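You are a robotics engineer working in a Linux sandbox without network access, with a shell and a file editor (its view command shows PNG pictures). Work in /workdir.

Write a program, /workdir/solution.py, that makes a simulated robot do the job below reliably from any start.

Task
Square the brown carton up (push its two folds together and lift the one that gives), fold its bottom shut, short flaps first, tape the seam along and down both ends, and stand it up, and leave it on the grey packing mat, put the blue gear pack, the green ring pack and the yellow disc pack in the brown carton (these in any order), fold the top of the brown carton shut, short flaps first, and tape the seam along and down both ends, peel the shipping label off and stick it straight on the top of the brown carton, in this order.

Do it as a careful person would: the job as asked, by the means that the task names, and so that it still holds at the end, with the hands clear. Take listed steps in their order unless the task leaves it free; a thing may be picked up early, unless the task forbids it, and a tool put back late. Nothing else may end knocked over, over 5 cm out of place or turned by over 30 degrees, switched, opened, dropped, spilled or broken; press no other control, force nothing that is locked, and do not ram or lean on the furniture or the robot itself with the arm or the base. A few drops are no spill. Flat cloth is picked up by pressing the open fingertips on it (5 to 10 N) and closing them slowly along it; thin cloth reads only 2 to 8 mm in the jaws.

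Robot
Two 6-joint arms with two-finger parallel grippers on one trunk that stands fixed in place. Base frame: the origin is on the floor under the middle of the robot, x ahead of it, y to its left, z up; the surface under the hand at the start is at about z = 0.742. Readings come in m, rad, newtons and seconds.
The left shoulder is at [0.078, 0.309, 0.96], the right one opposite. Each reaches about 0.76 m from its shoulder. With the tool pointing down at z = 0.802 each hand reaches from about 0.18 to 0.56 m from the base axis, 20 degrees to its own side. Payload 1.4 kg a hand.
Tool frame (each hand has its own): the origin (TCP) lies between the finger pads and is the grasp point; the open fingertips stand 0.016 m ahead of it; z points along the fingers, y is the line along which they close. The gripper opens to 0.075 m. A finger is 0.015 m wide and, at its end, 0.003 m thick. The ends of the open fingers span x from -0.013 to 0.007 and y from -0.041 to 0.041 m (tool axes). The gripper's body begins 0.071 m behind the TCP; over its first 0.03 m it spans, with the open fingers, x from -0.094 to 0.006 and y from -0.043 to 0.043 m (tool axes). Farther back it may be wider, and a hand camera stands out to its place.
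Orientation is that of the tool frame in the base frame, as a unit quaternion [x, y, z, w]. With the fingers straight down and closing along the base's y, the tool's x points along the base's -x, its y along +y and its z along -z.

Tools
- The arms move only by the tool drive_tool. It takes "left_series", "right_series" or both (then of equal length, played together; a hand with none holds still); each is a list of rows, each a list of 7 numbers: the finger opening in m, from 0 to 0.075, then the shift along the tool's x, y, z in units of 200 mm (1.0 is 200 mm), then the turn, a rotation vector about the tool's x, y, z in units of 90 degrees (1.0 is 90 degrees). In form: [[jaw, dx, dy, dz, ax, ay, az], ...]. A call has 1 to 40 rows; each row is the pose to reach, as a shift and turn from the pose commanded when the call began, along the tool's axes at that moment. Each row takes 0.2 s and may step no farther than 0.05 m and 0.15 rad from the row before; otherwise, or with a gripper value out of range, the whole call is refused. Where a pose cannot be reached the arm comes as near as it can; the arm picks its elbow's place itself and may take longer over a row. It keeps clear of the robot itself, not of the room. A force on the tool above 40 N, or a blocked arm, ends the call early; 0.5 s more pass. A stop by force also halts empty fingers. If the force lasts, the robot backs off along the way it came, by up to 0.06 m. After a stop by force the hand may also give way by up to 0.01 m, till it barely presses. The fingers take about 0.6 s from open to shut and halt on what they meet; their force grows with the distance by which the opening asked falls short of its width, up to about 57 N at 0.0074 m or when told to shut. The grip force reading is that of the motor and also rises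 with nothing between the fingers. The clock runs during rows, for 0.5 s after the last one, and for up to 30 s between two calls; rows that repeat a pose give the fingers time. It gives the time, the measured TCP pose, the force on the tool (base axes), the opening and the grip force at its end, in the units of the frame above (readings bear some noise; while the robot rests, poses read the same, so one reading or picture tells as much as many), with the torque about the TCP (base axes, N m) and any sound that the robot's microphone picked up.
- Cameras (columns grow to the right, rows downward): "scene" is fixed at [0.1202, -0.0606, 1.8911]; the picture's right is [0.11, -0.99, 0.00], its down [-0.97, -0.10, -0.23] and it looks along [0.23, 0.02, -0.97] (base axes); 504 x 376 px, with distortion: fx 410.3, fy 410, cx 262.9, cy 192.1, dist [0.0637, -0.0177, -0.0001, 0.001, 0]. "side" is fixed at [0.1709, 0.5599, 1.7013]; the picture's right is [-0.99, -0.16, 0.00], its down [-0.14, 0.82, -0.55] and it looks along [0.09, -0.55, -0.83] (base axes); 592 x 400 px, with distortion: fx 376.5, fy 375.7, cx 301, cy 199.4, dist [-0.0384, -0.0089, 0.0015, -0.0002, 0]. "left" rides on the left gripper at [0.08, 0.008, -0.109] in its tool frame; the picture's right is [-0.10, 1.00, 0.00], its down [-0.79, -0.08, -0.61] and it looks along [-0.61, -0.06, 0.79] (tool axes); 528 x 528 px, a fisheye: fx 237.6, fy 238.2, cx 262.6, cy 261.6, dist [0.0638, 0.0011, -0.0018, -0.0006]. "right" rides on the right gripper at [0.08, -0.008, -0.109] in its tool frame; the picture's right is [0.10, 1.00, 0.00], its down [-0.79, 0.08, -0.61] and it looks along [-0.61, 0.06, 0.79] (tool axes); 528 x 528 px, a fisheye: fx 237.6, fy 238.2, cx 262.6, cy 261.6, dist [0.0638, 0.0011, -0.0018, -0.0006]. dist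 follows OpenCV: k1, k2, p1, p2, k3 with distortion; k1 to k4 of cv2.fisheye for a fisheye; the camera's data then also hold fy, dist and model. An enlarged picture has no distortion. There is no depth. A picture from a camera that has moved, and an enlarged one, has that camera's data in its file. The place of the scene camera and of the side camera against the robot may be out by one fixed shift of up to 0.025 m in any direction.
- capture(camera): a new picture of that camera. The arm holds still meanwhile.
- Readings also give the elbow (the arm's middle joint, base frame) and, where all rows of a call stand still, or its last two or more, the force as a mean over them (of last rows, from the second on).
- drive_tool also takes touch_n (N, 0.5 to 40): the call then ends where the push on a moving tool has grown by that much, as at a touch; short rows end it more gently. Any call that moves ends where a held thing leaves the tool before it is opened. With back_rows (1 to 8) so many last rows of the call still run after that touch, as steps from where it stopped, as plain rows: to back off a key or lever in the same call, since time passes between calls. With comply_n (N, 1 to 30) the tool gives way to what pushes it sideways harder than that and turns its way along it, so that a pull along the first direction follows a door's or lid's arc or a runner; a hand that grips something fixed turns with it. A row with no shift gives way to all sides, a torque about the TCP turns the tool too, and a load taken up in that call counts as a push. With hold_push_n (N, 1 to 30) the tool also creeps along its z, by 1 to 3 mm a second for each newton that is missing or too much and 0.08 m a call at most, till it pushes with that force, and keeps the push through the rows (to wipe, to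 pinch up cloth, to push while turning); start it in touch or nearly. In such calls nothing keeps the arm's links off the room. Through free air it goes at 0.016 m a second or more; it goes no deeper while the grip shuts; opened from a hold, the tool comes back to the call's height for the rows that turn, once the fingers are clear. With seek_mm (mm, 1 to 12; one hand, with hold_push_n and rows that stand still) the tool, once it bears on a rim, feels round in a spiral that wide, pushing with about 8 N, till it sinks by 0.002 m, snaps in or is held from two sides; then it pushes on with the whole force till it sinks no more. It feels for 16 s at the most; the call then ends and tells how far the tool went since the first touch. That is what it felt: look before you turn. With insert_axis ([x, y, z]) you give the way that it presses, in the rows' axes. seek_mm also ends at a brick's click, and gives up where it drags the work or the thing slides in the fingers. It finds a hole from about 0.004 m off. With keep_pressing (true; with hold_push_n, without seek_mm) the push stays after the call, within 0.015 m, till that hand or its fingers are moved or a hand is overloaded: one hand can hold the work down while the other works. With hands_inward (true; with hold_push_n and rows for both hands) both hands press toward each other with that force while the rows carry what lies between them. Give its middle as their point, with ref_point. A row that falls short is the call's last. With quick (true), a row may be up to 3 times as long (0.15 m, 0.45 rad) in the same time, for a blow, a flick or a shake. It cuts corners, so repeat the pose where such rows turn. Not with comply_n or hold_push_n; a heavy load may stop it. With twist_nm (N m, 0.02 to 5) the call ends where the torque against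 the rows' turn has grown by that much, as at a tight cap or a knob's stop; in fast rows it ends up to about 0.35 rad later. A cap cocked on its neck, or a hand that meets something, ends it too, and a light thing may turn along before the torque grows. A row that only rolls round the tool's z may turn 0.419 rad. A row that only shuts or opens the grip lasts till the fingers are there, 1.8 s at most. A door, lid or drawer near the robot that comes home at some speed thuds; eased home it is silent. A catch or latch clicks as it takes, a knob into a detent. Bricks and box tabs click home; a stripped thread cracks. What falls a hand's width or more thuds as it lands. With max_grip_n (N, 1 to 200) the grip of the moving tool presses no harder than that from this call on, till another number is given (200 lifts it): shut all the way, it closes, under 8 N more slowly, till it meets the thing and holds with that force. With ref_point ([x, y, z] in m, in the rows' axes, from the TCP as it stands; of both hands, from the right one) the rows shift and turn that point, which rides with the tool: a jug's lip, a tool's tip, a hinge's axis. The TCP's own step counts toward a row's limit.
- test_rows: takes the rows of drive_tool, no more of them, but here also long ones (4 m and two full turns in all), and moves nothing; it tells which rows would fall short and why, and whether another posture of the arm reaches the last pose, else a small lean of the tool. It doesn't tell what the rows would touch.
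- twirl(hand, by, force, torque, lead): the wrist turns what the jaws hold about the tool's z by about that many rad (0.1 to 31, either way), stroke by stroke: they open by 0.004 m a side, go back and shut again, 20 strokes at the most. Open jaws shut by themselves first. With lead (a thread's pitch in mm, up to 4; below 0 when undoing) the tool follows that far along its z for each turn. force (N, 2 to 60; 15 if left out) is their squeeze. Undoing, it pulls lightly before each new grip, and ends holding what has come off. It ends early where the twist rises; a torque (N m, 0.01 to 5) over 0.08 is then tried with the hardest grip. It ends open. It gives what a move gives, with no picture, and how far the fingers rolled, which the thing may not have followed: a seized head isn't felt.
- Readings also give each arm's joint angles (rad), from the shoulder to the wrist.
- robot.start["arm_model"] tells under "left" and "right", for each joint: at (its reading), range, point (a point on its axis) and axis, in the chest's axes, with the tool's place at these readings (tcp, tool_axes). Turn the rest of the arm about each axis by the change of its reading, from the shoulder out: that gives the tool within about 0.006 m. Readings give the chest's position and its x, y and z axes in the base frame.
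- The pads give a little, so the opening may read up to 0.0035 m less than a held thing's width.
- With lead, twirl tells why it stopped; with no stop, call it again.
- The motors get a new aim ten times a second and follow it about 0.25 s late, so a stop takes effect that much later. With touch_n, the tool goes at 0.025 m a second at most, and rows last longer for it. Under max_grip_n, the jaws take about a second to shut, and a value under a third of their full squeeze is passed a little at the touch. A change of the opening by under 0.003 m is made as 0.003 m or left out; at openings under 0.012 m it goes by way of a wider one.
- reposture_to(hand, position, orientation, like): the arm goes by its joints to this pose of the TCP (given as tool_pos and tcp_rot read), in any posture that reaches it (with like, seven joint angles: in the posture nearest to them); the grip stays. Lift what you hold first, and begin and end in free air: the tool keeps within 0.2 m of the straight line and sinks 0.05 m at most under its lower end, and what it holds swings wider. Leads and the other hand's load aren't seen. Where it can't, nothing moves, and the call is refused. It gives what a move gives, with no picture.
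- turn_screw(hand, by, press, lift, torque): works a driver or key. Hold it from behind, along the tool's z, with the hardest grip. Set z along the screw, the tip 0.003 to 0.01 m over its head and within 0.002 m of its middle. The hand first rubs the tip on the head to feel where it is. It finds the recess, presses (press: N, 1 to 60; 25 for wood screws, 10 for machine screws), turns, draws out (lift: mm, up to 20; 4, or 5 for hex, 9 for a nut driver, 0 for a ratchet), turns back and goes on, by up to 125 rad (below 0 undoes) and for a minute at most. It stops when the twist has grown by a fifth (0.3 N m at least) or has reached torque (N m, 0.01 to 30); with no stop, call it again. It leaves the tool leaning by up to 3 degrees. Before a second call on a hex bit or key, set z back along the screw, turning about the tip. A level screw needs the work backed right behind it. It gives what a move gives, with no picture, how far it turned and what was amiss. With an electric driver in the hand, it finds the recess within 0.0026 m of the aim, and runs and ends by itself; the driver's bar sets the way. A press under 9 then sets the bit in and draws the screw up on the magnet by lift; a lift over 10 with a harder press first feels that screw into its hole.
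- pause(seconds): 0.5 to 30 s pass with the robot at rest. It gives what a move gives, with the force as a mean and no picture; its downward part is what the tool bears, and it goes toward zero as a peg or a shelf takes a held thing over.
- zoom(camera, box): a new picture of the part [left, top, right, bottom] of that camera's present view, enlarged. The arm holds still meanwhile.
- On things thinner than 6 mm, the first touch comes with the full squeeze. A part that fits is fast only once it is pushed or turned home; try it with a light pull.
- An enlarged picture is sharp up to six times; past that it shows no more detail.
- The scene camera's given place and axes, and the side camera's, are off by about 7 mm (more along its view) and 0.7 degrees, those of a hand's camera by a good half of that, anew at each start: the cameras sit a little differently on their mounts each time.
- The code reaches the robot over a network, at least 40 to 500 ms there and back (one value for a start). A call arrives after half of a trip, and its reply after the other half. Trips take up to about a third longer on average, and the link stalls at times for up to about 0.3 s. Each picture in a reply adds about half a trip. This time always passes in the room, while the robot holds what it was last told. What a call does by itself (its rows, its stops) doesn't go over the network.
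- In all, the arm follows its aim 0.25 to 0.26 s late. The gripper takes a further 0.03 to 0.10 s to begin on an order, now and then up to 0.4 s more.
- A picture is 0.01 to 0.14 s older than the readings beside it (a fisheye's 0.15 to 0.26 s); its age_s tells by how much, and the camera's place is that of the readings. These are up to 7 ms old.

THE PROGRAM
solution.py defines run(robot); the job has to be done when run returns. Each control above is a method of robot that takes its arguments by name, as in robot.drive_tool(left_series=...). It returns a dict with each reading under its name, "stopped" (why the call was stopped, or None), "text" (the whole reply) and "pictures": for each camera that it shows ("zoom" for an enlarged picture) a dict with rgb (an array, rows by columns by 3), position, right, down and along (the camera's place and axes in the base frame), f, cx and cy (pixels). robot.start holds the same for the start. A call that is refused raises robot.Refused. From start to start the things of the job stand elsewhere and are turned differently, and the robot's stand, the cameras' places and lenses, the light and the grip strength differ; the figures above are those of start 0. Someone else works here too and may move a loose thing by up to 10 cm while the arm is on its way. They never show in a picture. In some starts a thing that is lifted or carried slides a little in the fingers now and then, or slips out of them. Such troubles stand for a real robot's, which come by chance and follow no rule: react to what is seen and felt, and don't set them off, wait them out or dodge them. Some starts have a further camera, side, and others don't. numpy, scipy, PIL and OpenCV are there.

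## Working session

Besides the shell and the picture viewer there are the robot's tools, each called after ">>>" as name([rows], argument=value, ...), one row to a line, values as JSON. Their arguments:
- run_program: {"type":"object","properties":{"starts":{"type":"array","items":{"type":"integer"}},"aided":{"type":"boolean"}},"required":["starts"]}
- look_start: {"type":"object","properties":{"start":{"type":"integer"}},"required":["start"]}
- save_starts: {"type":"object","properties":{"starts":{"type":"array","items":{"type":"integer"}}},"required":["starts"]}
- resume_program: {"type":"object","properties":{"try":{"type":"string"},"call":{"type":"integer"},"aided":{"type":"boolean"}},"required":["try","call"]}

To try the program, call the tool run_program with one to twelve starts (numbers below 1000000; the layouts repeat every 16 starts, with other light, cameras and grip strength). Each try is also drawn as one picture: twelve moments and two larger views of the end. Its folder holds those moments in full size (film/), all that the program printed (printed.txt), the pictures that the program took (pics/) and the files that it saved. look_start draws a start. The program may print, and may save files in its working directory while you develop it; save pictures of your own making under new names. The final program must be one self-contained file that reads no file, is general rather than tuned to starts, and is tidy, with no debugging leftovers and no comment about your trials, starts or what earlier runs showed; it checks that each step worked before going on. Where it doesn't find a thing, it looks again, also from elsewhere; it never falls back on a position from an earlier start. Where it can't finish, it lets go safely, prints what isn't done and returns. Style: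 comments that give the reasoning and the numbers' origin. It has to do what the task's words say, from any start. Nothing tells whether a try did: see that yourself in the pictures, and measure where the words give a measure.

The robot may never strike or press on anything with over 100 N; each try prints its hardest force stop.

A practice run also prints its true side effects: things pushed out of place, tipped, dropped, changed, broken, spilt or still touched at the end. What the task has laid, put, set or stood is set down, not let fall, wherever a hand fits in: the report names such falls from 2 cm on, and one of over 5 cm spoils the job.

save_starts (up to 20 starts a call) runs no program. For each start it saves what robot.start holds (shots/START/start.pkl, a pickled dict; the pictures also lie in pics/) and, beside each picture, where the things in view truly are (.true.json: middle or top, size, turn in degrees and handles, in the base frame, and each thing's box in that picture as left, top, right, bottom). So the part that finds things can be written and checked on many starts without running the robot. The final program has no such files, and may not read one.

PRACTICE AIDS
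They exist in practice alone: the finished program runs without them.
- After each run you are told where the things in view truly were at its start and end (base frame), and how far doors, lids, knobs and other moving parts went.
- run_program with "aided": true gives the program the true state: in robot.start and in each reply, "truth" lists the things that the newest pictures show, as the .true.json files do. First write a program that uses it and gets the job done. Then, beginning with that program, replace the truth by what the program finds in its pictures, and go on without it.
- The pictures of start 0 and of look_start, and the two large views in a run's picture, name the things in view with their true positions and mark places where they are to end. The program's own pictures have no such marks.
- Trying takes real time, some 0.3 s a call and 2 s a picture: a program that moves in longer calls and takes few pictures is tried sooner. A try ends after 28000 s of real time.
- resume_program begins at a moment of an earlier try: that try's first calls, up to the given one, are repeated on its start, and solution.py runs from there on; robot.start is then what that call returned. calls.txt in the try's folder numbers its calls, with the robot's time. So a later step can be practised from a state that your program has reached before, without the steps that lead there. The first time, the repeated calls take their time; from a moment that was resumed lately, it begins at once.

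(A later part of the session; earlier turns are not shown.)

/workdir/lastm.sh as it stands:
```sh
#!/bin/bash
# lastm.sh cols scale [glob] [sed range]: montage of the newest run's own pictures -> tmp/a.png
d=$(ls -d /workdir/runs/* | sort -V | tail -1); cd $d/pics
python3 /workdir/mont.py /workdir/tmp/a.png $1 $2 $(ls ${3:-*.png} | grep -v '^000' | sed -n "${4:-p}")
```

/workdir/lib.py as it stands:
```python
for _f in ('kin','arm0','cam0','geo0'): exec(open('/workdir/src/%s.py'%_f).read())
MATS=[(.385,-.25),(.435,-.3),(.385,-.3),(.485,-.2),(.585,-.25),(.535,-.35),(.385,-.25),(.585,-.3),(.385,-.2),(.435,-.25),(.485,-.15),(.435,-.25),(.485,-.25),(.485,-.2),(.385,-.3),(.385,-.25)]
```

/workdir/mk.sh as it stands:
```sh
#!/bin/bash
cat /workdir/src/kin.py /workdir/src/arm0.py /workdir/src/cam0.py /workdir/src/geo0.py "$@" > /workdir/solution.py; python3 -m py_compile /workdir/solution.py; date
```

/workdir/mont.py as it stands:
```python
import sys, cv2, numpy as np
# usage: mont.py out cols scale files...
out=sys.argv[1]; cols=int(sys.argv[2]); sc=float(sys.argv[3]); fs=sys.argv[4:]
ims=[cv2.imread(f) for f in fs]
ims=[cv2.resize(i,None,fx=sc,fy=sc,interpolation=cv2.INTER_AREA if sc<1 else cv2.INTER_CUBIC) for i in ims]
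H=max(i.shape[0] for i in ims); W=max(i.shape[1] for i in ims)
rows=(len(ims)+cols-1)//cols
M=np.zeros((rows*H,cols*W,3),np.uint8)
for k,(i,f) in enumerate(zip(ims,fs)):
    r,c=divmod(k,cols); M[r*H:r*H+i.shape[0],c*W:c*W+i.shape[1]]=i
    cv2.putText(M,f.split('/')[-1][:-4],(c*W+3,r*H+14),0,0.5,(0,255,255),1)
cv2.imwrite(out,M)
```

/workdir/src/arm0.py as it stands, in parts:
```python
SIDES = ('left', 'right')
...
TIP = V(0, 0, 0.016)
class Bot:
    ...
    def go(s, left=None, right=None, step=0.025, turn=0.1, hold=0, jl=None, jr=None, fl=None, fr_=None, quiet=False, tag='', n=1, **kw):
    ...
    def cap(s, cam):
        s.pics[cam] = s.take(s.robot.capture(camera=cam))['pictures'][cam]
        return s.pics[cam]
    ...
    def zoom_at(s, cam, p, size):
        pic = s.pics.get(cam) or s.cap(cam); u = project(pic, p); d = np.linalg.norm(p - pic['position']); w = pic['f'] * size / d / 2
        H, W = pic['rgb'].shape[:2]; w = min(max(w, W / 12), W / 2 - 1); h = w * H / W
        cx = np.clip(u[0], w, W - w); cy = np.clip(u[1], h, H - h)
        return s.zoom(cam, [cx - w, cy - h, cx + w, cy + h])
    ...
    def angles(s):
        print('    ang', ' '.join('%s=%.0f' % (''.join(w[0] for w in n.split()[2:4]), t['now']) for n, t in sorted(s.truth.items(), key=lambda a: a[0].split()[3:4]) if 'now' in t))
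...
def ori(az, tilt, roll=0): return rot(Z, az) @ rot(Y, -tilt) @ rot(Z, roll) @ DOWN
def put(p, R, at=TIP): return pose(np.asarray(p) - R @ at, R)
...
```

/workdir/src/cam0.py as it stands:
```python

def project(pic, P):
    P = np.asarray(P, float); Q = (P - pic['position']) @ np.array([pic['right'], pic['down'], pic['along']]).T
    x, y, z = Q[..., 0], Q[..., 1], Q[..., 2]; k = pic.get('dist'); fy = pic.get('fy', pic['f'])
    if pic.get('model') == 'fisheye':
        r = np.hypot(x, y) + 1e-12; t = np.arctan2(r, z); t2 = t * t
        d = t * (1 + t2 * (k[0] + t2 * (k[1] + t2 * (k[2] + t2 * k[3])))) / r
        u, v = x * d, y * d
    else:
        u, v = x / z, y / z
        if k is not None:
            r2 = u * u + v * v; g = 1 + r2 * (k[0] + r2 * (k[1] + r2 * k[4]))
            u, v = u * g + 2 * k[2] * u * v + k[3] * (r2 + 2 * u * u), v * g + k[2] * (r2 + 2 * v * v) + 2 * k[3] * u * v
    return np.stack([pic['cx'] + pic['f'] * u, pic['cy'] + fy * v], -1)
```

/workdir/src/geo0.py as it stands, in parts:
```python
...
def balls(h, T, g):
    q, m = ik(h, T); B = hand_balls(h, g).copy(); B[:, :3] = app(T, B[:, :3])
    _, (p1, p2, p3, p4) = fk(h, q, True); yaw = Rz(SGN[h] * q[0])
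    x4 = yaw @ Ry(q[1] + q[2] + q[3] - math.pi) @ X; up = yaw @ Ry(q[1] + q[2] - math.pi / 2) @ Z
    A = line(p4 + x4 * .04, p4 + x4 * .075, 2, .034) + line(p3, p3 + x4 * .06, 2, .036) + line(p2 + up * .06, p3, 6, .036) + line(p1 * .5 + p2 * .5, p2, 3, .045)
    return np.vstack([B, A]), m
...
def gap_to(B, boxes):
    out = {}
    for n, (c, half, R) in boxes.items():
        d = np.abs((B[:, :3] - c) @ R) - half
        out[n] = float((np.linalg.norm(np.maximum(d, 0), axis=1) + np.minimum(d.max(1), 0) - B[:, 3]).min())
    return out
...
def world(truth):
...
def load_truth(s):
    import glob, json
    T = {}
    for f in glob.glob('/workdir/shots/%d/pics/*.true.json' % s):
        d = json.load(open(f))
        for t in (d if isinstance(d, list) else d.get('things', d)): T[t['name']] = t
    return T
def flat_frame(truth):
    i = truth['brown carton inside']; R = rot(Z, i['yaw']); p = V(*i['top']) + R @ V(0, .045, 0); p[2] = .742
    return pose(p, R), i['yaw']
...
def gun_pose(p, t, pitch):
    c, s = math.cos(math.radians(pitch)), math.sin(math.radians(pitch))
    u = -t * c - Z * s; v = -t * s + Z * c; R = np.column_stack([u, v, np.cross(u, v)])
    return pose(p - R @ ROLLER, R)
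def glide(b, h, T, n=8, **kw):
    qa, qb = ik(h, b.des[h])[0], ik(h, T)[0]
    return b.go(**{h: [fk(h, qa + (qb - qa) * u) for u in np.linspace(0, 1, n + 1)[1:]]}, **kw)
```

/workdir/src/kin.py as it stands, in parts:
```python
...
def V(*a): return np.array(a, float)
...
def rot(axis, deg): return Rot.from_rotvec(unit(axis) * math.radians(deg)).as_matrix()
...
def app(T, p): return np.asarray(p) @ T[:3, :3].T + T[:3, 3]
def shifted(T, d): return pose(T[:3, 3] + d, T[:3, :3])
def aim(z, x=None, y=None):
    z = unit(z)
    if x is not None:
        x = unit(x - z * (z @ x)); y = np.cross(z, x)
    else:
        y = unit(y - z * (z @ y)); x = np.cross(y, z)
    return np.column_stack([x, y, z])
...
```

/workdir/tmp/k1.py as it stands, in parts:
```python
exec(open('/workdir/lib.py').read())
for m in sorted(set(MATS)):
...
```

>>> resume_program(try="031_start0", call=47, aided=true)

```text
start 0: the program ran to its end; ended at 90 s after 26 calls; force stops 0; side effects: pk gun is still touched; picture: runs/033_start0/film.png
truly, at the start (base frame, m): brown carton middle [0.372, -0.163, 0.744], turned -104.0 degrees; grey packing mat top [0.385, -0.25, 0.742], turned -90.0 degrees; blue gear pack middle [0.348, 0.047, 0.754], turned -89.0 degrees; brown carton inside top [0.328, -0.152, 0.82], turned -104.0 degrees; green ring pack middle [0.223, 0.098, 0.755], turned -176.0 degrees; yellow disc pack middle [0.422, 0.076, 0.754], turned -21.0 degrees; shipping label middle [0.505, 0.128, 0.815], turned -121.0 degrees; brown carton back wall middle [0.335, -0.309, 0.753], turned to 178.0 degrees (shut 90.0, open 0.0); brown carton back bottom flap middle [0.249, -0.287, 0.753], turned to 0.0 degrees (shut 90.0, open 0.0); brown carton front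 bottom flap middle [0.285, -0.141, 0.744], turned to 0.0 degrees (shut 90.0, open 0.0); brown carton left wall middle [0.38, -0.129, 0.75], turned to 2.0 degrees (shut 90.0, open 0.0); brown carton left bottom flap middle [0.298, -0.108, 0.75], turned to 0.0 degrees (shut 90.0, open 0.0); brown carton back top flap middle [0.421, -0.33, 0.753], turned to 0.0 degrees (shut 90.0, open 0.0); brown carton front top flap middle [0.458, -0.185, 0.744], turned to 0.0 degrees (shut 90.0, open 0.0); brown carton left top flap middle [0.463, -0.15, 0.75], turned to 0.0 degrees (shut 90.0, open 0.0); red tape gun middle [0.369, -0.591, 0.769], turned 10.0 degrees
truly, at the end (base frame, m): brown carton middle [0.371, -0.163, 0.744], turned -104.0 degrees; grey packing mat top [0.385, -0.25, 0.742], turned -90.0 degrees; blue gear pack middle [0.348, 0.047, 0.754], turned -89.0 degrees; brown carton inside top [0.328, -0.153, 0.82], turned -104.0 degrees; green ring pack middle [0.223, 0.098, 0.755], turned -176.0 degrees; yellow disc pack middle [0.422, 0.076, 0.754], turned -21.0 degrees; shipping label middle [0.505, 0.128, 0.815], turned -121.0 degrees; red tape gun middle [0.404, -0.175, 0.889], turned -90.0 degrees; brown carton left top flap middle [0.462, -0.15, 0.75], turned to -0.0 degrees (shut 90.0, open 0.0); brown carton front top flap middle [0.457, -0.185, 0.744], turned to 0.1 degrees (shut 90.0, open 0.0); brown carton left wall middle [0.379, -0.129, 0.75], turned to 2.0 degrees (shut 90.0, open 0.0); brown carton left bottom flap middle [0.297, -0.109, 0.75], turned to -0.0 degrees (shut 90.0, open 0.0); label feeder middle [0.556, 0.097, 0.777], turned -121.0 degrees; brown carton back wall middle [0.335, -0.309, 0.753], turned to 178.0 degrees (shut 90.0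, open 0.0); brown carton back top flap middle [0.421, -0.33, 0.753], turned to 0.4 degrees (shut 90.0, open 0.0); brown carton back bottom flap middle [0.249, -0.288, 0.753], turned to 0.0 degrees (shut 90.0, open 0.0)
truly, parts that move: brown carton back wall turns from 90 (shut) to 0 (open) degrees: 178 at the start, 178 to 178 on the way, 178 at the end; brown carton back bottom flap turns from 90 (shut) to 0 (open) degrees: 0 at the start, 0 to 0 on the way, 0 at the end; brown carton front bottom flap turns from 90 (shut) to 0 (open) degrees: 0 at the start, 0 to 0 on the way, 0 at the end; brown carton left wall turns from 90 (shut) to 0 (open) degrees: 2 at the start, 2 to 2 on the way, 2 at the end; brown carton left bottom flap turns from 90 (shut) to 0 (open) degrees: 0 at the start, 0 to 0 on the way, -0 at the end; brown carton back top flap turns from 90 (shut) to 0 (open) degrees: 0 at the start, 0 to 0.5 on the way, 0.4 at the end; brown carton front top flap turns from 90 (shut) to 0 (open) degrees: 0 at the start, 0 to 0.1 on the way, 0.1 at the end; brown carton left top flap turns from 90 (shut) to 0 (open) degrees: 0 at the start, 0 to 0 on the way, -0 at the end
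resumed 50.6 0.0034430758055544177 /workdir/runs/031_start0/state.pkl 50.4
t55.8  r [0.403 -0.254 0.947] e [1 1 6] [-1 -1 1] push [-1 0 -6] F [-0 1 4] g21.8
   roller [ 0.4057 -0.3223  0.7688] [-0.25  0.03  0.  ] 90
t58.7  r [0.402 -0.211 0.943] e [-0 -6 2] [-2 0 -1] push [1 1 -6] F [-2 -2 4] g21.8
t60.5  r [0.401 -0.208 0.963] e [-1 -3 -1] [1 -0 -1] push [2 -1 -1] F [0 -0 -8] g21.8
   roller [ 0.3977 -0.2713  0.783 ] [ 0.25 -0.09  0.02] 89
t64.8  r [0.401 -0.255 0.943] e [-1 -0 2] [-2 -0 1] push [-2 1 -12] F [-1 0 11] g21.8
   roller [ 0.4019 -0.3259  0.7657] [-0.84  0.23 -0.12] 90
t67.8  r [0.400 -0.220 0.936] e [-2 -15 -5] [-4 2 -3] push [-3 3 -10] F [-1 -4 9] g21.8
t69.5  r [0.400 -0.209 0.962] e [-2 -4 -3] [1 0 -2] push [2 -1 -1] F [1 -1 -8] g21.8
   roller [ 0.3962 -0.2718  0.7814] [ 0.24 -0.13 -0.02] 89
t74.7  r [0.406 -0.356 0.965] e [4 -3 15] [-1 -3 0] push [15 2 -24] F [-0 0 10] g21.8
   roller [ 0.4133 -0.3247  0.7772] [ 0.39  0.44 -0.01] 93
t77.6  r [0.405 -0.310 0.969] e [3 -7 19] [-1 -4 -2] push [11 2 -20] F [2 -2 7] g21.8
t79.4  r [0.400 -0.306 0.971] e [-2 -3 -2] [0 0 -1] push [-1 -0 1] F [-1 -1 -7] g21.8
   roller [ 0.3971 -0.2716  0.7831] [ 0.09 -0.14 -0.01] 88
  !! reach right -0.079 [ 0.7753  0.4963  2.7555 -1.6149  2.4206 -0.9992]
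  !! reach right -0.208 [ 0.7753  0.643   2.7383 -1.7445  2.4206 -0.9992]
t85.5  r [0.392 -0.181 0.847] e [-10 -7 -38] [-11 11 0] push [1 -1 -6] F [-0 0 5] g21.8
   roller [ 0.3716 -0.3467  0.7545] [-0.64  0.05  0.1 ] 77
  !! reach right -0.193 [ 0.899   0.6532  2.5884 -1.5933  2.544  -0.9847]
t88.4  r [0.398 -0.133 0.866] e [-4 -9 -19] [-4 4 -1] push [-0 2 -3] F [-0 -2 2] g21.8
  !! reach right -0.037 [ 0.899   0.5323  2.6024 -1.4864  2.544  -0.9847]
t90.2  r [0.401 -0.127 0.901] e [-1 -3 -7] [2 0 -1] push [0 0 3] F [2 1 -8] g21.8
   roller [ 0.3957 -0.2694  0.7743] [ 0.37 -0.09 -0.02] 88
```

```bash
cd /workdir && ./lastm.sh 4 0.8 '*zoom.png' '2,$p'
```

```text
(no output)
```

View /workdir/tmp/a.png

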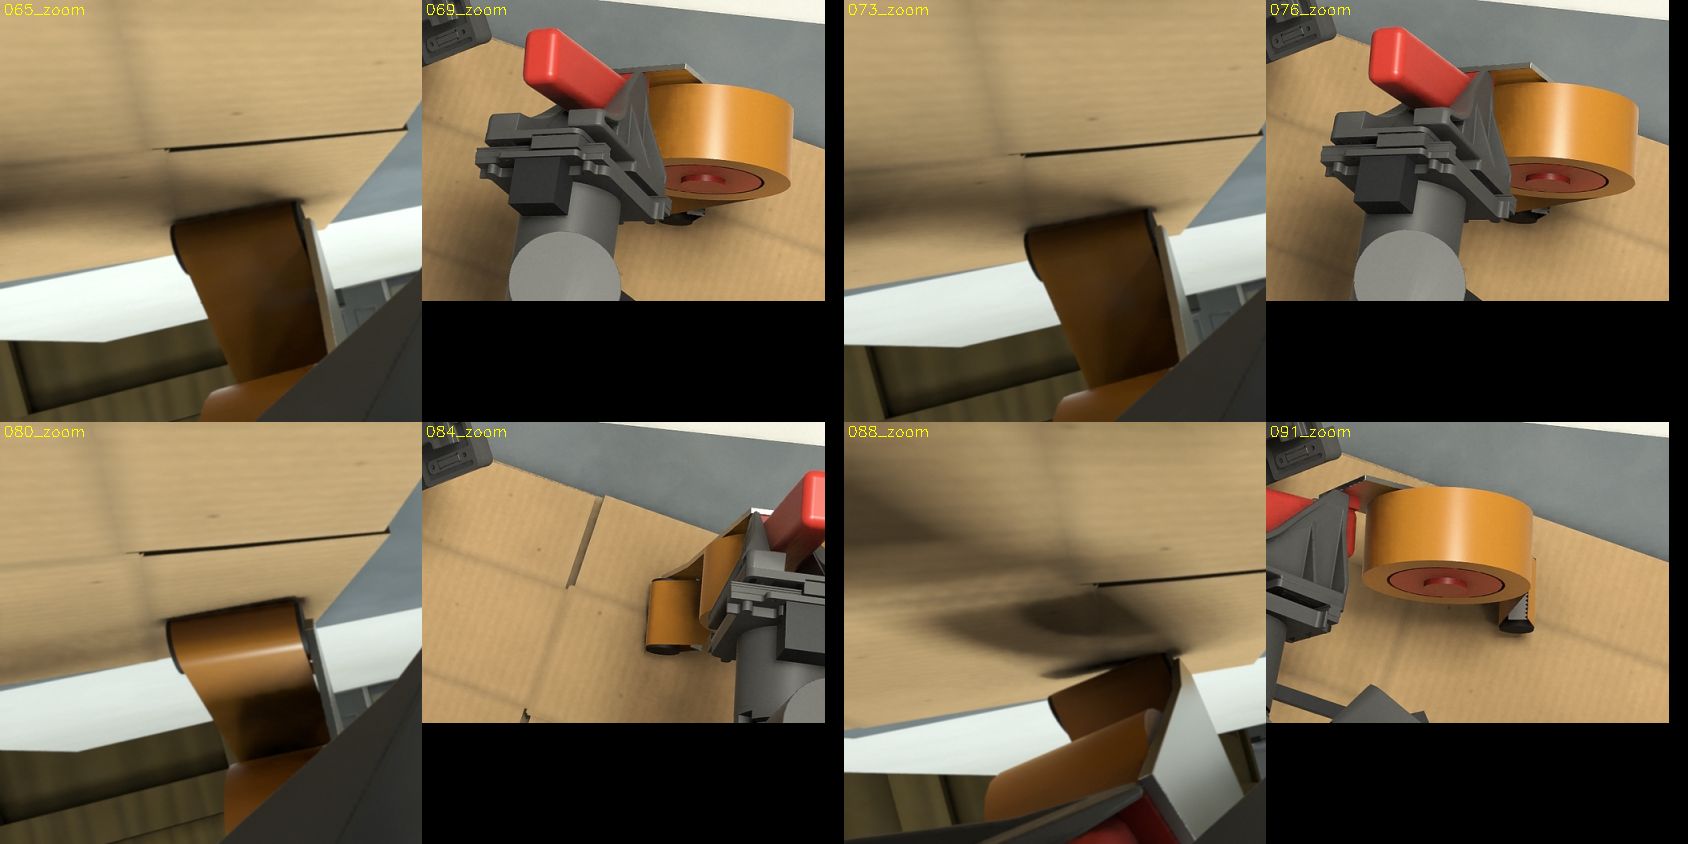

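```bash
cd /workdir
cat > tmp/k2.py <<'E'
exec(open('/workdir/lib.py').read())
import itertools
def hand(h,c,th,psi,flip,d0,g=0.06):
    # th: carton turn about +y (0 lying, 90 upside down, -90/270 upright); d0: jaw line angle at th=0 (0: vertical)
    inw = -Y if h=='left' else Y
    Rr=rot(Y,th+d0); d=Rr@Z; e=Rr@X
    z=inw*math.cos(math.radians(psi))+e*math.sin(math.radians(psi))
    R=aim(z,y=d*flip)
    return put(c-inw*0.1135,R)
def score(h,T,W,g=0.06):
    B,m=balls(h,T,g); dd=gap_to(B,W); k=min(dd,key=dd.get)
    return m,dd[k],k
for s in (0,3,5,7,10,14):
    t=load_truth(s); W=world(t); m=MATS[s]
    xc=float(np.clip(.44,m[0]-.08,m[0]+.08)); yc=m[1]+.04
    print('start',s,xc,yc)
    for h in SIDES:
      for flip in (1,-1):
        out=''
        for th,zc in ((0,.82),(45,.9),(90,.867),(135,.91),(180,.91),(225,.91),(270,.795),(-45,.91),(-90,.795)):
            best=[]
            for psi in range(-50,51,10):
                T=hand(h,V(xc,yc,zc),th,psi,flip,0)
                # lean limit toward the carriage side
                lean=-(T[:3,0]@(-Y if h=='left' else Y))
                if lean>0.5: continue
                mg,dd,k=score(h,T,W)
                best.append((min(mg/5,dd),psi,mg,dd,k))
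            b=max(best); out+=' |%4d %5.2f %3.0f%s'%(b[1],b[2],b[3]*1000,b[4][0])
        print('  ',h[0],'%2d'%flip,out)
E
python3 tmp/k2.py
```

```text
start 0 0.44 -0.21
   l  1  |   0 -0.03   4f |  30  0.92  75f |  30  0.74  40f |  10  0.34  74f |   0  0.41  53f | -40  0.03  78f | -50 -0.21  18b |  10 -0.17  42b | -50 -0.21  18b
   l -1  |  20  0.04  10t |  40  0.03  71y |  50 -0.21  50f | -10 -0.17  42b |  10  0.25  74b | -30  0.95  84f | -30  0.74   4y | -10  0.34  74f | -30  0.74   4y
   r  1  |  40 -0.20  10r |  50  0.56  91r |  50  0.26  97r |  10 -0.69  -3r | -30 -0.39  25r | -10 -0.56  61r | -30 -0.21  28t | -30 -0.99  44b | -30 -0.21  28t
   r -1  |  30 -0.22 -31t |  10 -0.56  51r |  30 -0.21  61r |  30 -0.99  44b | -40  0.03  84b | -50  0.56  97r | -50  0.46  42t | -10 -0.69  -3r | -50  0.46  42t
start 3 0.44 -0.16
   l  1  | -20 -0.00  -4g |  30  0.80 107g |  30  0.68  74b |   0  0.34  60g |   0  0.33  78b | -40  0.09  81g | -50 -0.10  14g | -40 -0.11  76b | -50 -0.10  14g
   l -1  | -10  0.16   9b |  40  0.09  71g |  50 -0.10  86g |  40 -0.11  76b |  10  0.18  72g | -30  0.81 116g | -30  0.68   2b |   0  0.34  60g | -30  0.68   2b
   r  1  |  30 -0.17  10t |  50  0.61 107t |  50  0.40  96r |  20 -0.54  24r | -30 -0.24  29b | -30 -0.30 111r | -30 -0.03  28t | -30 -0.94  46b | -30 -0.03  28t
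   r -1  |  20 -0.25 -31t |  30 -0.30 102r |  30 -0.03  71r |  30 -0.94  46b | -30  0.05  95r | -50  0.61 113r | -50  0.61  42t | -20 -0.54  24r | -50  0.61  42t
start 5 0.455 -0.31
   l  1  |  30  0.16  10t |  30  1.08 121g |  30  0.50  82g |  10  0.48  80g | -20  0.45  77b | -40 -0.04  86g | -50 -0.36  26g |  20 -0.13  21g | -50 -0.36  26g
   l -1  |  50  0.15  10t |  40 -0.04  77g |  50 -0.36  90g | -20 -0.13  21g |  10  0.47  81g | -30  1.09 123b | -30  0.57  28t | -10  0.48  80g | -30  0.57  28t
   r  1  |  50 -0.04  10t |  50  0.54 107t |  50 -0.16  75b |  50 -0.88  38b | -30 -0.64  59t | -20 -0.72  88b | -30 -0.43  28t | -30 -1.03  39b | -30 -0.43  28t
   r -1  |  30 -0.51 -31t |  20 -0.72  86b |  30 -0.59  62b |  30 -1.03  39b | -50  0.07 100t | -50  0.54 117t | -50  0.04  42t | -50 -0.88  38b | -50  0.04  42t
start 7 0.505 -0.26
   l  1  |  30  0.14  10t |  30  1.03 114y |  30  0.37  76y |  10  0.36  77b | -10  0.49  74y | -40  0.03  76y | -50 -0.23  18y |  20 -0.08  10g | -50 -0.23  18y
   l -1  | -10  0.03 -13y |  40  0.03  66y |  50 -0.23  83b | -20 -0.08  10g |   0  0.43  74y | -30  1.03 124y | -30  0.45   9y | -10  0.36  77b | -30  0.45   9y
   r  1  |  40  0.07  10t |  50  0.55 107t |  50 -0.20  61b |  40 -0.89  34b | -30 -0.67  59t | -30 -0.77 115r | -30 -0.48  28t | -20 -1.07  35b | -30 -0.48  28t
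   r -1  |  30 -0.55 -31t |  30 -0.77 107r |  30 -0.61  47b |  20 -1.07  35b | -50  0.18 100t | -50  0.55 117t | -50  0.03  42t | -40 -0.89  34b | -50  0.03  42t
start 10 0.44 -0.10999999999999999
   l  1  | -10 -0.08   4g |  30  0.69 111g |  30  0.61  75b |   0  0.24  60g |   0  0.23  75b | -40  0.17  78g | -50  0.02  14g | -40  0.00  76b | -50  0.02  14g
   l -1  | -10  0.06   7b |  40  0.17  69g |  50  0.02  86g |  40  0.00  76b |  10  0.08  73g | -30  0.70 121g | -30  0.61   4b |   0  0.24  60g | -30  0.61   4b
   r  1  |  20 -0.11   7r |  50  0.68 107t |  50  0.54  96r |  20 -0.40  27r | -20 -0.18  51b | -30  0.12 111r | -30  0.19  28t | -20 -0.75  64b | -30  0.19  28t
   r -1  |  10 -0.30 -31t |  30  0.12 102r |  30  0.19  71r |  20 -0.75  64b | -20  0.02  84r | -50  0.68 113r | -50  0.74  42t | -20 -0.40  27r | -50  0.74  42t
start 14 0.44 -0.26
   l  1  |  10  0.02   5f |  30  0.98  83f |  30  0.80  54f |  10  0.42  73f | -30  0.24  47f | -40 -0.02  96f | -50 -0.30  16f |  10 -0.18  41y | -50 -0.30  16f
   l -1  |  30  0.06  10t |  40 -0.02  92t |  50 -0.30  47f | -10 -0.18  41y |  10  0.33  82f | -30  1.01  92f | -30  0.80  28t | -10  0.42  73f | -30  0.80  28t
   r  1  |  40 -0.09  10r |  50  0.54  91r |  50  0.10  97r |  50 -0.88  40b | -30 -0.48  22r | -10 -0.69  60r | -30 -0.35  28t | -30 -1.02  42b | -30 -0.35  28t
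   r -1  |  30 -0.33 -31t |  10 -0.67  51r |  30 -0.35  61r |  30 -1.02  42b | -50  0.02  73b | -50  0.54  97r | -50  0.29  42t | -50 -0.88  40b | -50  0.29  42t
```

```bash
cd /workdir && cat > tmp/k2.py <<'E'
exec(open('/workdir/lib.py').read())
def hand(h,c,A,th,psi):
    inw = A if h=='left' else -A
    Bf=np.cross(Z,A); Rr=rot(-A,th); d=Rr@Z; e=Rr@Bf
    z=inw*math.cos(math.radians(psi))+e*math.sin(math.radians(psi))
    R=aim(z,y=d*(1 if h=='left' else -1))
    if R[:,0]@inw<0: R=R@rot(Z,180)
    return put(c-inw*0.1135,R)
def score(h,T,W,g=0.06):
    B,m=balls(h,T,g); dd=gap_to(B,W); k=min(dd,key=dd.get)
    return m,dd[k],k
for s,xc,yc,yaws in ((3,.485,-.086,(-77,)),(0,.44,-.21,(-90,-105,-120)),(5,.47,-.29,(-90,-105,-120)),(7,.51,-.24,(-90,-105,-120)),(10,.44,-.11,(-90,-105))):
    t=load_truth(s); W=world(t)
    for yaw in yaws:
      A=rot(Z,yaw)@X; out=''
      for h in SIDES:
        best=[]
        for psi in range(0,51,10):
          for w in range(-20,41,5):
            r=[score(h,hand(h,V(xc,yc,z),A,w+th,psi),W) for th,z in ((0,.84),(30,.9),(60,.9),(90,.87),(90,.82))]
            mg=min(x[0] for x in r); dd,k=min(x[1:] for x in r)
            best.append((min(mg/10,dd),psi,w,mg,dd,k))
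        b=max(best); out+=' | %s psi%3d w%3d m%5.2f %3.0f%s'%(h[0],b[1],b[2],b[3],b[4]*1000,b[5])
      print(s,yaw,out)
E
python3 tmp/k2.py
```

```text
3 -77  | l psi 50 w 25 m-0.20  26green | r psi 50 w  0 m-0.05  30table
0 -90  | l psi  0 w 40 m 0.10  -6table | r psi 50 w 10 m 0.05  31table
0 -105  | l psi 50 w  5 m 0.11  11feeder | r psi 40 w 15 m 0.24  20bar
0 -120  | l psi 30 w-15 m-0.27 -27feeder | r psi 50 w 40 m 0.12  19bar
5 -90  | l psi  0 w 40 m 0.34  -6table | r psi 50 w  0 m-0.14  30table
5 -105  | l psi 40 w-15 m 0.05   7blue | r psi 40 w  5 m 0.10  28table
5 -120  | l psi  0 w 35 m-0.47 -41table | r psi 40 w 25 m 0.14  22bar
7 -90  | l psi  0 w 40 m 0.36  -6table | r psi 50 w  0 m-0.11  30table
7 -105  | l psi 30 w-20 m 0.11   2yellow | r psi 30 w  5 m 0.14  21table
7 -120  | l psi 50 w-20 m-0.69  -2table | r psi 40 w 25 m 0.26  24table
10 -90  | l psi 50 w 20 m 0.03  17blue | r psi 40 w 15 m 0.18  27table
10 -105  | l psi 30 w 15 m 0.24   6blue | r psi 40 w 30 m 0.26  20table
```

```bash
cd /workdir && cat >> src/geo0.py <<'E'
def claw(A, th, psi=20):
    Rr = rot(-A, th); z = A * math.cos(math.radians(psi)) + Rr @ np.cross(Z, A) * math.sin(math.radians(psi))
    return aim(z, y=Rr @ Z)
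E
cat > tmp/k2.py <<'E'
exec(open('/workdir/lib.py').read())
def score(h,T,W,g=0.06):
    B,m=balls(h,T,g); dd=gap_to(B,W); k=min(dd,key=dd.get)
    return m,dd[k],k
for s,xc,yc,yaws in ((3,.485,-.086,(-77,)),(0,.44,-.21,(-80,-90,-105)),(5,.47,-.29,(-80,-90,-105)),(7,.51,-.24,(-80,-90,-105)),(10,.44,-.11,(-80,-90,-105))):
    t=load_truth(s); W=world(t)
    for yaw in yaws:
      A=rot(Z,yaw)@X; out=''
      for w in (10,25,40,55):
            r=[score('left',put(V(xc,yc,z)-A*.1135,claw(A,w+th)),W) for th,z in ((0,.84),(30,.9),(60,.9),(90,.87),(90,.815))]
            i=np.argmin([x[0] for x in r]); dd,k=min(x[1:] for x in r)
            out+=' | w%3d m%5.2f@%d %3.0f%s'%(w,r[i][0],i,dd*1000,k[0])
      r=[score('right',put(V(xc,yc,z)+A*.1135,ori(yaw+180-25,45,-90)),W,0) for z in (.815,.9)]
      print(s,yaw,out,' R %.2f %.0f'%(min(x[0] for x in r),1000*min(x[1] for x in r)))
E
python3 tmp/k2.py
```

```text
3 -77  | w 10 m-0.23@0  13g | w 25 m 0.01@0  22t | w 40 m 0.27@0  17b | w 55 m 0.22@3   3b  R 0.51 76
0 -80  | w 10 m-0.05@0   1y | w 25 m 0.14@0   4b | w 40 m 0.35@0   1b | w 55 m 0.40@3   4b  R 0.31 76
0 -90  | w 10 m 0.02@0  -4y | w 25 m 0.23@0  -4y | w 40 m 0.34@3  -1y | w 55 m 0.24@3   4y  R 0.56 76
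0 -105  | w 10 m 0.22@0  -4f | w 25 m-0.10@3  -1f | w 40 m-0.50@3  -6f | w 55 m-0.89@3  -9f  R 0.78 76
5 -80  | w 10 m 0.23@0  -3g | w 25 m 0.40@0  -4g | w 40 m 0.58@0  -3g | w 55 m 0.49@3   2g  R -0.24 65
5 -90  | w 10 m 0.28@0  22t | w 25 m 0.38@3  22g | w 40 m 0.20@3  16g | w 55 m 0.05@4  11b  R 0.22 76
5 -105  | w 10 m-0.24@3   4b | w 25 m-0.58@3  11b | w 40 m-0.92@3  20b | w 55 m-1.25@3  11b  R 0.64 76
7 -80  | w 10 m 0.19@0  22t | w 25 m 0.37@0  22t | w 40 m 0.49@3  19y | w 55 m 0.39@3   3y  R -0.18 59
7 -90  | w 10 m 0.27@0   9y | w 25 m 0.24@3  14y | w 40 m 0.01@3  15y | w 55 m-0.15@4  16b  R 0.34 76
7 -105  | w 10 m-0.47@3   9y | w 25 m-0.88@3  20y | w 40 m-1.28@3  25t | w 55 m-1.67@3  21b  R 0.78 76
10 -80  | w 10 m-0.31@0  -6g | w 25 m-0.07@0  -6g | w 40 m 0.19@0  -3g | w 55 m 0.24@3   2g  R 0.64 76
10 -90  | w 10 m-0.17@0   1b | w 25 m 0.09@0   7b | w 40 m 0.24@3  14g | w 55 m 0.16@3  11g  R 0.79 76
10 -105  | w 10 m 0.12@0  -4b | w 25 m-0.23@3  -4b | w 40 m-0.47@3  -1b | w 55 m-0.80@4   4b  R 0.71 76
```

```bash
cd /workdir && cat > exp/e21.py <<'E'

def run(robot):
    b = Bot(robot)
    def see(): b.cap('scene'); b.angles(); print('   ',b.truth['brown carton'],b.truth['brown carton inside'])
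    see()
    C, yaw = flat_frame(b.truth); A, B = C[:3, 0], C[:3, 1]
    c = app(C,V(0,0,0.078)); g=V(0,0,0.018)
    aL=V(-0.008,0,0.016); aR=V(0,-0.003,0.016); b.at['left']=aL; b.at['right']=aR
    RR=ori(yaw+180-25,45,-90); w=40
    L=lambda p,th,off: put(p-A*(0.1135+off),claw(A,w+th,26),aL)
    R=lambda p,th,off: put(p+A*(0.1135+off),RR,aR)
    b.go(left=shifted(b.des['left'],Z*0.02-B*0.03),right=shifted(b.des['right'],A*0.03),fl=V(0,0,0),jr=0,quiet=True)
    b.go(left=shifted(b.des['left'],Z*0.06-A*0.2),right=R(c+g,0,0.03),quiet=True)
    glide(b,'left',L(c+g+Z*0.05,0,0.05),jl=0.05,quiet=True)
    b.go(left=L(c+g,0,0.02),right=R(c+g,0,0.02),hold=1)
    b.go(left=L(c+g,0,-0.003),right=R(c+g,0,-0.003),step=0.005,hold=1)
    b.go(fl=A*6,fr_=-A*6,n=3,hold=2); see(); b.cap('side'); b.cap('left')
    def cen(th,lift):
        t=math.radians(th); p=c.copy(); p[2]=0.742+lift+0.1265*math.sin(t)+0.078*math.cos(t); return p+rot(-A,th)@g
    for ths in ((0,10,20,30,45),(60,70,80,90)):
        b.go(left=[L(cen(t,0.02),t,-0.003) for t in ths],right=[R(cen(t,0.02),t,-0.003) for t in ths],step=0.012,turn=0.08,hold=1); see(); b.cap('side')
    b.go(left=L(cen(90,-0.002),90,-0.003),right=R(cen(90,-0.002),90,-0.003),step=0.004,hold=2); see()
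    b.go(fl=V(0,0,0),fr_=V(0,0,0),n=3,quiet=True)
    b.go(left=L(cen(90,0),90,0.03),right=R(cen(90,0),90,0.03),step=0.006,hold=2); see(); b.cap('side'); b.cap('left'); b.cap('right')
E
./mk.sh exp/e21.py; tail -1 runs/028_start3/calls.txt
```

```text
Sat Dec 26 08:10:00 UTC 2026
59 74.9 s capture
```

>>> resume_program(try="028_start3", call=59, aided=true)

```text
start 3: the program ran to its end; ended at 101 s after 24 calls; force stops 0; side effects: pk carton back is still touched; picture: runs/034_start3/film.png
truly, at the start (base frame, m): brown carton middle [0.476, -0.088, 0.744], turned -76.0 degrees; grey packing mat top [0.485, -0.2, 0.742], turned -90.0 degrees; blue gear pack middle [0.498, 0.085, 0.754], turned -175.0 degrees; brown carton inside top [0.432, -0.099, 0.82], turned -76.0 degrees; green ring pack middle [0.328, 0.078, 0.755], turned 153.0 degrees; yellow disc pack middle [0.386, 0.29, 0.754], turned -104.0 degrees; shipping label middle [0.665, 0.059, 0.815], turned -75.0 degrees; brown carton left bottom flap middle [0.385, -0.074, 0.75], turned to 0.0 degrees (shut 90.0, open 0.0); brown carton front bottom flap middle [0.389, -0.109, 0.744], turned to 0.0 degrees (shut 90.0, open 0.0); brown carton left wall middle [0.467, -0.054, 0.75], turned to 2.0 degrees (shut 90.0, open 0.0); brown carton back bottom flap middle [0.425, -0.255, 0.753], turned to 0.0 degrees (shut 90.0, open 0.0); brown carton back wall middle [0.511, -0.234, 0.753], turned to 178.0 degrees (shut 90.0, open 0.0); brown carton left top flap middle [0.55, -0.034, 0.75], turned to 0.0 degrees (shut 90.0, open 0.0); brown carton front top flap middle [0.562, -0.067, 0.744], turned to 0.0 degrees (shut 90.0, open 0.0); brown carton back top flap middle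 [0.597, -0.213, 0.753], turned to 0.0 degrees (shut 90.0, open 0.0); label feeder middle [0.723, 0.074, 0.777], turned -75.0 degrees
truly, at the end (base frame, m): grey packing mat top [0.485, -0.2, 0.742], turned -90.0 degrees; blue gear pack middle [0.497, 0.091, 0.754], turned -169.0 degrees; green ring pack middle [0.328, 0.078, 0.755], turned 153.0 degrees; yellow disc pack middle [0.386, 0.29, 0.754], turned -104.0 degrees; shipping label middle [0.665, 0.059, 0.815], turned -75.0 degrees; brown carton right wall middle [0.502, -0.167, 0.829], turned to 86.6 degrees (shut 90.0, open 0.0); brown carton left wall middle [0.449, 0.05, 0.819], turned to 86.6 degrees (shut 90.0, open 0.0); brown carton right top flap middle [0.585, -0.147, 0.828], turned to -0.0 degrees (shut 90.0, open 0.0); brown carton left top flap middle [0.532, 0.069, 0.818], turned to 1.4 degrees (shut 90.0, open 0.0); brown carton back wall middle [0.477, -0.059, 0.901], turned to 93.4 degrees (shut 90.0, open 0.0); brown carton back top flap middle [0.563, -0.038, 0.9], turned to -0.4 degrees (shut 90.0, open 0.0); brown carton right bottom flap middle [0.419, -0.187, 0.829], turned to -0.0 degrees (shut 90.0, open 0.0); brown carton left bottom flap middle [0.367, 0.03, 0.82], turned to -0.0 degrees (shut 90.0, open 0.0); brown carton back bottom flap middle [0.39, -0.08, 0.902], turned to 0.0 degrees (shut 90.0, open 0.0); brown carton front top flap middle [0.561, -0.037, 0.746], turned to 0.6 degrees (shut 90.0, open 0.0); brown carton front bottom flap middle [0.388, -0.079, 0.748], turned to 0.7 degrees (shut 90.0, open 0.0)
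truly, parts that move: brown carton left bottom flap turns from 90 (shut) to 0 (open) degrees: 0 at the start, 0 to 0 on the way, -0 at the end; brown carton front bottom flap turns from 90 (shut) to 0 (open) degrees: 0 at the start, -0.1 to 0.7 on the way, 0.7 at the end; brown carton left wall turns from 90 (shut) to 0 (open) degrees: 2 at the start, 2 to 94.3 on the way, 86.6 at the end; brown carton back bottom flap turns from 90 (shut) to 0 (open) degrees: 0 at the start, 0 to 0 on the way, 0 at the end; brown carton back wall turns from 90 (shut) to 0 (open) degrees: 178 at the start, 45 to 178 on the way, 93.4 at the end; brown carton left top flap turns from 90 (shut) to 0 (open) degrees: 0 at the start, 0 to 1.5 on the way, 1.4 at the end; brown carton front top flap turns from 90 (shut) to 0 (open) degrees: 0 at the start, 0 to 0.6 on the way, 0.6 at the end; brown carton back top flap turns from 90 (shut) to 0 (open) degrees: 0 at the start, -0.4 to 0 on the way, -0.4 at the end
07 0.842] e [-0 -4 -9] [-1 1 -1] push [-0 1 1] F [6 -3 -0] g0.0
t86.9  l [0.458 0.041 0.840] e [1 2 2] [-0 -0 0] push [4 -8 -1] F [-3 8 2] g50.4
t86.9  r [0.508 -0.205 0.843] e [-1 -2 -9] [-1 1 -0] push [-2 6 1] F [6 -9 -0] g0.0
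    ang lb=-0 fb=-0 bb=0 rb=-0 lt=1 ft=0 bt=-0 rt=-0 lw=90 bw=90 rw=90
    {'name': 'brown carton', 'centre': [0.484, -0.085, 0.744], 'size': [0.22, 0.101, 0.004], 'yaw': -77.0, 'tilt': 0, 'foot_top_z': [0.742, 0.746]} {'name': 'brown carton inside', 'top': [0.441, -0.094, 0.821], 'size': [0.208, 0.138], 'yaw': -77.0}
t91.0  l [0.466 0.023 0.934] e [-4 -19 14] [-3 -3 -3] push [-0 1 0] F [-4 1 -0] g50.4
t91.0  r [0.509 -0.179 0.935] e [-12 21 2] [3 3 2] push [0 0 2] F [-4 1 -1] g0.0
    ang lb=-0 fb=-0 bb=0 rb=-0 lt=2 ft=0 bt=-0 rt=-0 lw=80 bw=100 rw=80
    {'name': 'brown carton', 'centre': [0.475, -0.058, 0.744], 'size': [0.22, 0.101, 0.004], 'yaw': -77.0, 'tilt': 0, 'foot_top_z': [0.742, 0.745]} {'name': 'brown carton inside', 'top': [0.441, -0.094, 0.821], 'size': [0.208, 0.138], 'yaw': -77.0}
t94.7  l [0.481 0.023 0.920] e [7 -20 31] [-5 -7 -3] push [-2 2 -4] F [-5 -0 3] g50.2
t94.7  r [0.515 -0.176 0.911] e [-11 22 9] [3 3 2] push [0 0 2] F [0 -0 1] g0.0
    ang lb=-0 fb=-0 bb=0 rb=-0 lt=2 ft=0 bt=-0 rt=-0 lw=76 bw=104 rw=76
    {'name': 'brown carton', 'centre': [0.475, -0.058, 0.744], 'size': [0.22, 0.101, 0.004], 'yaw': -77.0, 'tilt': 0, 'foot_top_z': [0.742, 0.746]} {'name': 'brown carton inside', 'top': [0.441, -0.094, 0.821], 'size': [0.208, 0.138], 'yaw': -77.0}
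t97.1  l [0.483 0.019 0.915] e [8 -24 49] [-8 -8 -5] push [-1 1 -7] F [2 -0 7] g50.2
t97.1  r [0.517 -0.172 0.902] e [-10 27 22] [5 2 2] push [-0 0 -1] F [0 -2 5] g0.0
    ang lb=-0 fb=-0 bb=0 rb=-0 lt=2 ft=0 bt=-0 rt=-0 lw=74 bw=106 rw=74
    {'name': 'brown carton', 'centre': [0.475, -0.058, 0.744], 'size': [0.22, 0.101, 0.004], 'yaw': -77.0, 'tilt': 0, 'foot_top_z': [0.742, 0.746]} {'name': 'brown carton inside', 'top': [0.441, -0.094, 0.821], 'size': [0.208, 0.138], 'yaw': -77.0}
t100.7  l [0.475 0.062 0.920] e [8 -14 51] [-9 -6 -3] push [-2 2 -9] F [4 -1 9] g49.9
t100.7  r [0.534 -0.227 0.890] e [-0 4 8] [2 -0 0] push [0 0 -2] F [-5 2 -1] g0.0
    ang lb=-0 fb=-0 bb=0 rb=-0 lt=1 ft=1 bt=-0 rt=-0 lw=87 bw=93 rw=87
    {'name': 'brown carton', 'centre': [0.475, -0.058, 0.747], 'size': [0.22, 0.101, 0.004], 'yaw': -76.0, 'tilt': 3, 'foot_top_z': [0.74, 0.754]} {'name': 'brown carton inside', 'top': [0.441, -0.094, 0.821], 'size': [0.208, 0.138], 'yaw': -77.0}
```

```bash
cd /workdir && ./lastm.sh 4 0.8 '*side.png *left.png *right.png' | head; ls runs/034*/pics | grep png | tr '\n' ' '
```

```text
073_side.png 074_scene.png 082_scene.png 083_side.png 084_left.png 086_scene.png 087_side.png 089_scene.png 090_side.png 092_scene.png 095_scene.png 096_side.png 097_left.png 098_right.png 
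```

View /workdir/tmp/a.png

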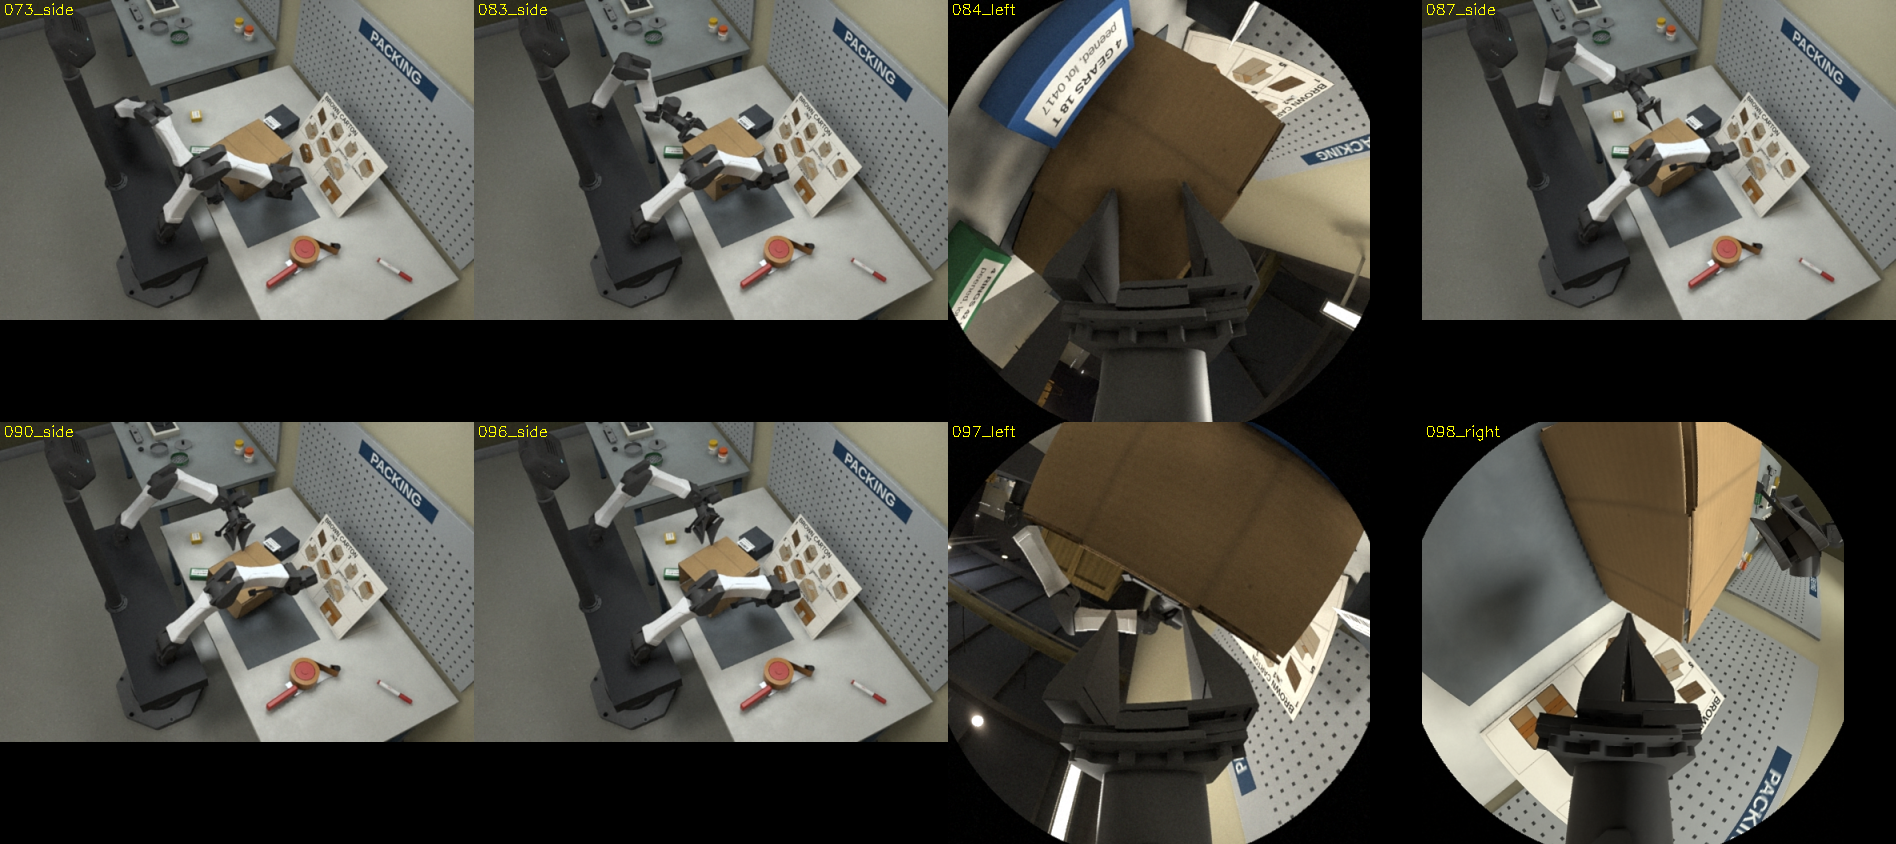

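```bash
cd /workdir && sed -n '60,72p' runs/034_start3/calls.txt | tr '\n' ';'; head -12 runs/034_start3/printed.txt | cut -c1-150; cat > exp/e22.py <<'E'

def run(robot):
    b = Bot(robot)
    def see(): b.cap('scene'); t=b.truth['brown carton']; print('   ',t['centre'],t['yaw'],t['tilt'],t['foot_top_z'],[(k[13],b.truth[k]['centre'],b.truth[k]['now']) for k in ('brown carton left wall','brown carton right wall')])
    see()
    C, yaw = flat_frame(b.truth); A, B = C[:3, 0], C[:3, 1]
    for k in range(4):
        b.go(left=shifted(b.des['left'],Z*0.008),right=shifted(b.des['right'],Z*0.008),step=0.004,hold=1); see()
    b.zoom_at('left',app(b.T['left'],TIP),0.1);  b.zoom_at('right',app(b.T['right'],TIP),0.1)
E
./mk.sh exp/e22.py
```

```text
60 75.0 s capture;61 76.0 s drive_tool;62 78.4 s drive_tool;63 82.2 s drive_tool;64 83.5 s drive_tool;65 85.3 s drive_tool;66 86.9 s drive_tool;67 87.0 s capture;68 87.1 s capture;69 87.2 s capture;70 91.0 s drive_tool;71 91.0 s capture;72 91.1 s capture;resumed 74.9 0.0024000000000001234 /workdir/runs/028_start3/state.pkl 74.7
    ang lb=-0 fb=-0 bb=0 rb=-0 lt=1 ft=0 bt=-0 rt=-0 lw=86 bw=94 rw=86
    {'name': 'brown carton', 'centre': [0.485, -0.086, 0.744], 'size': [0.22, 0.101, 0.004], 'yaw': -77.0, 'tilt': 0, 'foot_top_z': [0.742, 0.746]} {'
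t83.5  l [0.452 0.064 0.835] e [-0 2 -3] [0 1 0] push [2 -2 -1] F [-2 2 3] g50.4
t83.5  r [0.512 -0.225 0.849] e [-2 0 -3] [0 1 -0] push [-0 -0 0] F [4 -2 -0] g0.0
t85.3  l [0.458 0.043 0.840] e [1 4 2] [-0 -0 1] push [3 -3 -2] F [-2 3 2] g50.4
t85.3  r [0.508 -0.207 0.842] e [-0 -4 -9] [-1 1 -1] push [-0 1 1] F [6 -3 -0] g0.0
t86.9  l [0.458 0.041 0.840] e [1 2 2] [-0 -0 0] push [4 -8 -1] F [-3 8 2] g50.4
t86.9  r [0.508 -0.205 0.843] e [-1 -2 -9] [-1 1 -0] push [-2 6 1] F [6 -9 -0] g0.0
    ang lb=-0 fb=-0 bb=0 rb=-0 lt=1 ft=0 bt=-0 rt=-0 lw=90 bw=90 rw=90
    {'name': 'brown carton', 'centre': [0.484, -0.085, 0.744], 'size': [0.22, 0.101, 0.004], 'yaw': -77.0, 'tilt': 0, 'foot_top_z': [0.742, 0.746]} {'
t91.0  l [0.466 0.023 0.934] e [-4 -19 14] [-3 -3 -3] push [-0 1 0] F [-4 1 -0] g50.4
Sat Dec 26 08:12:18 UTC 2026
```

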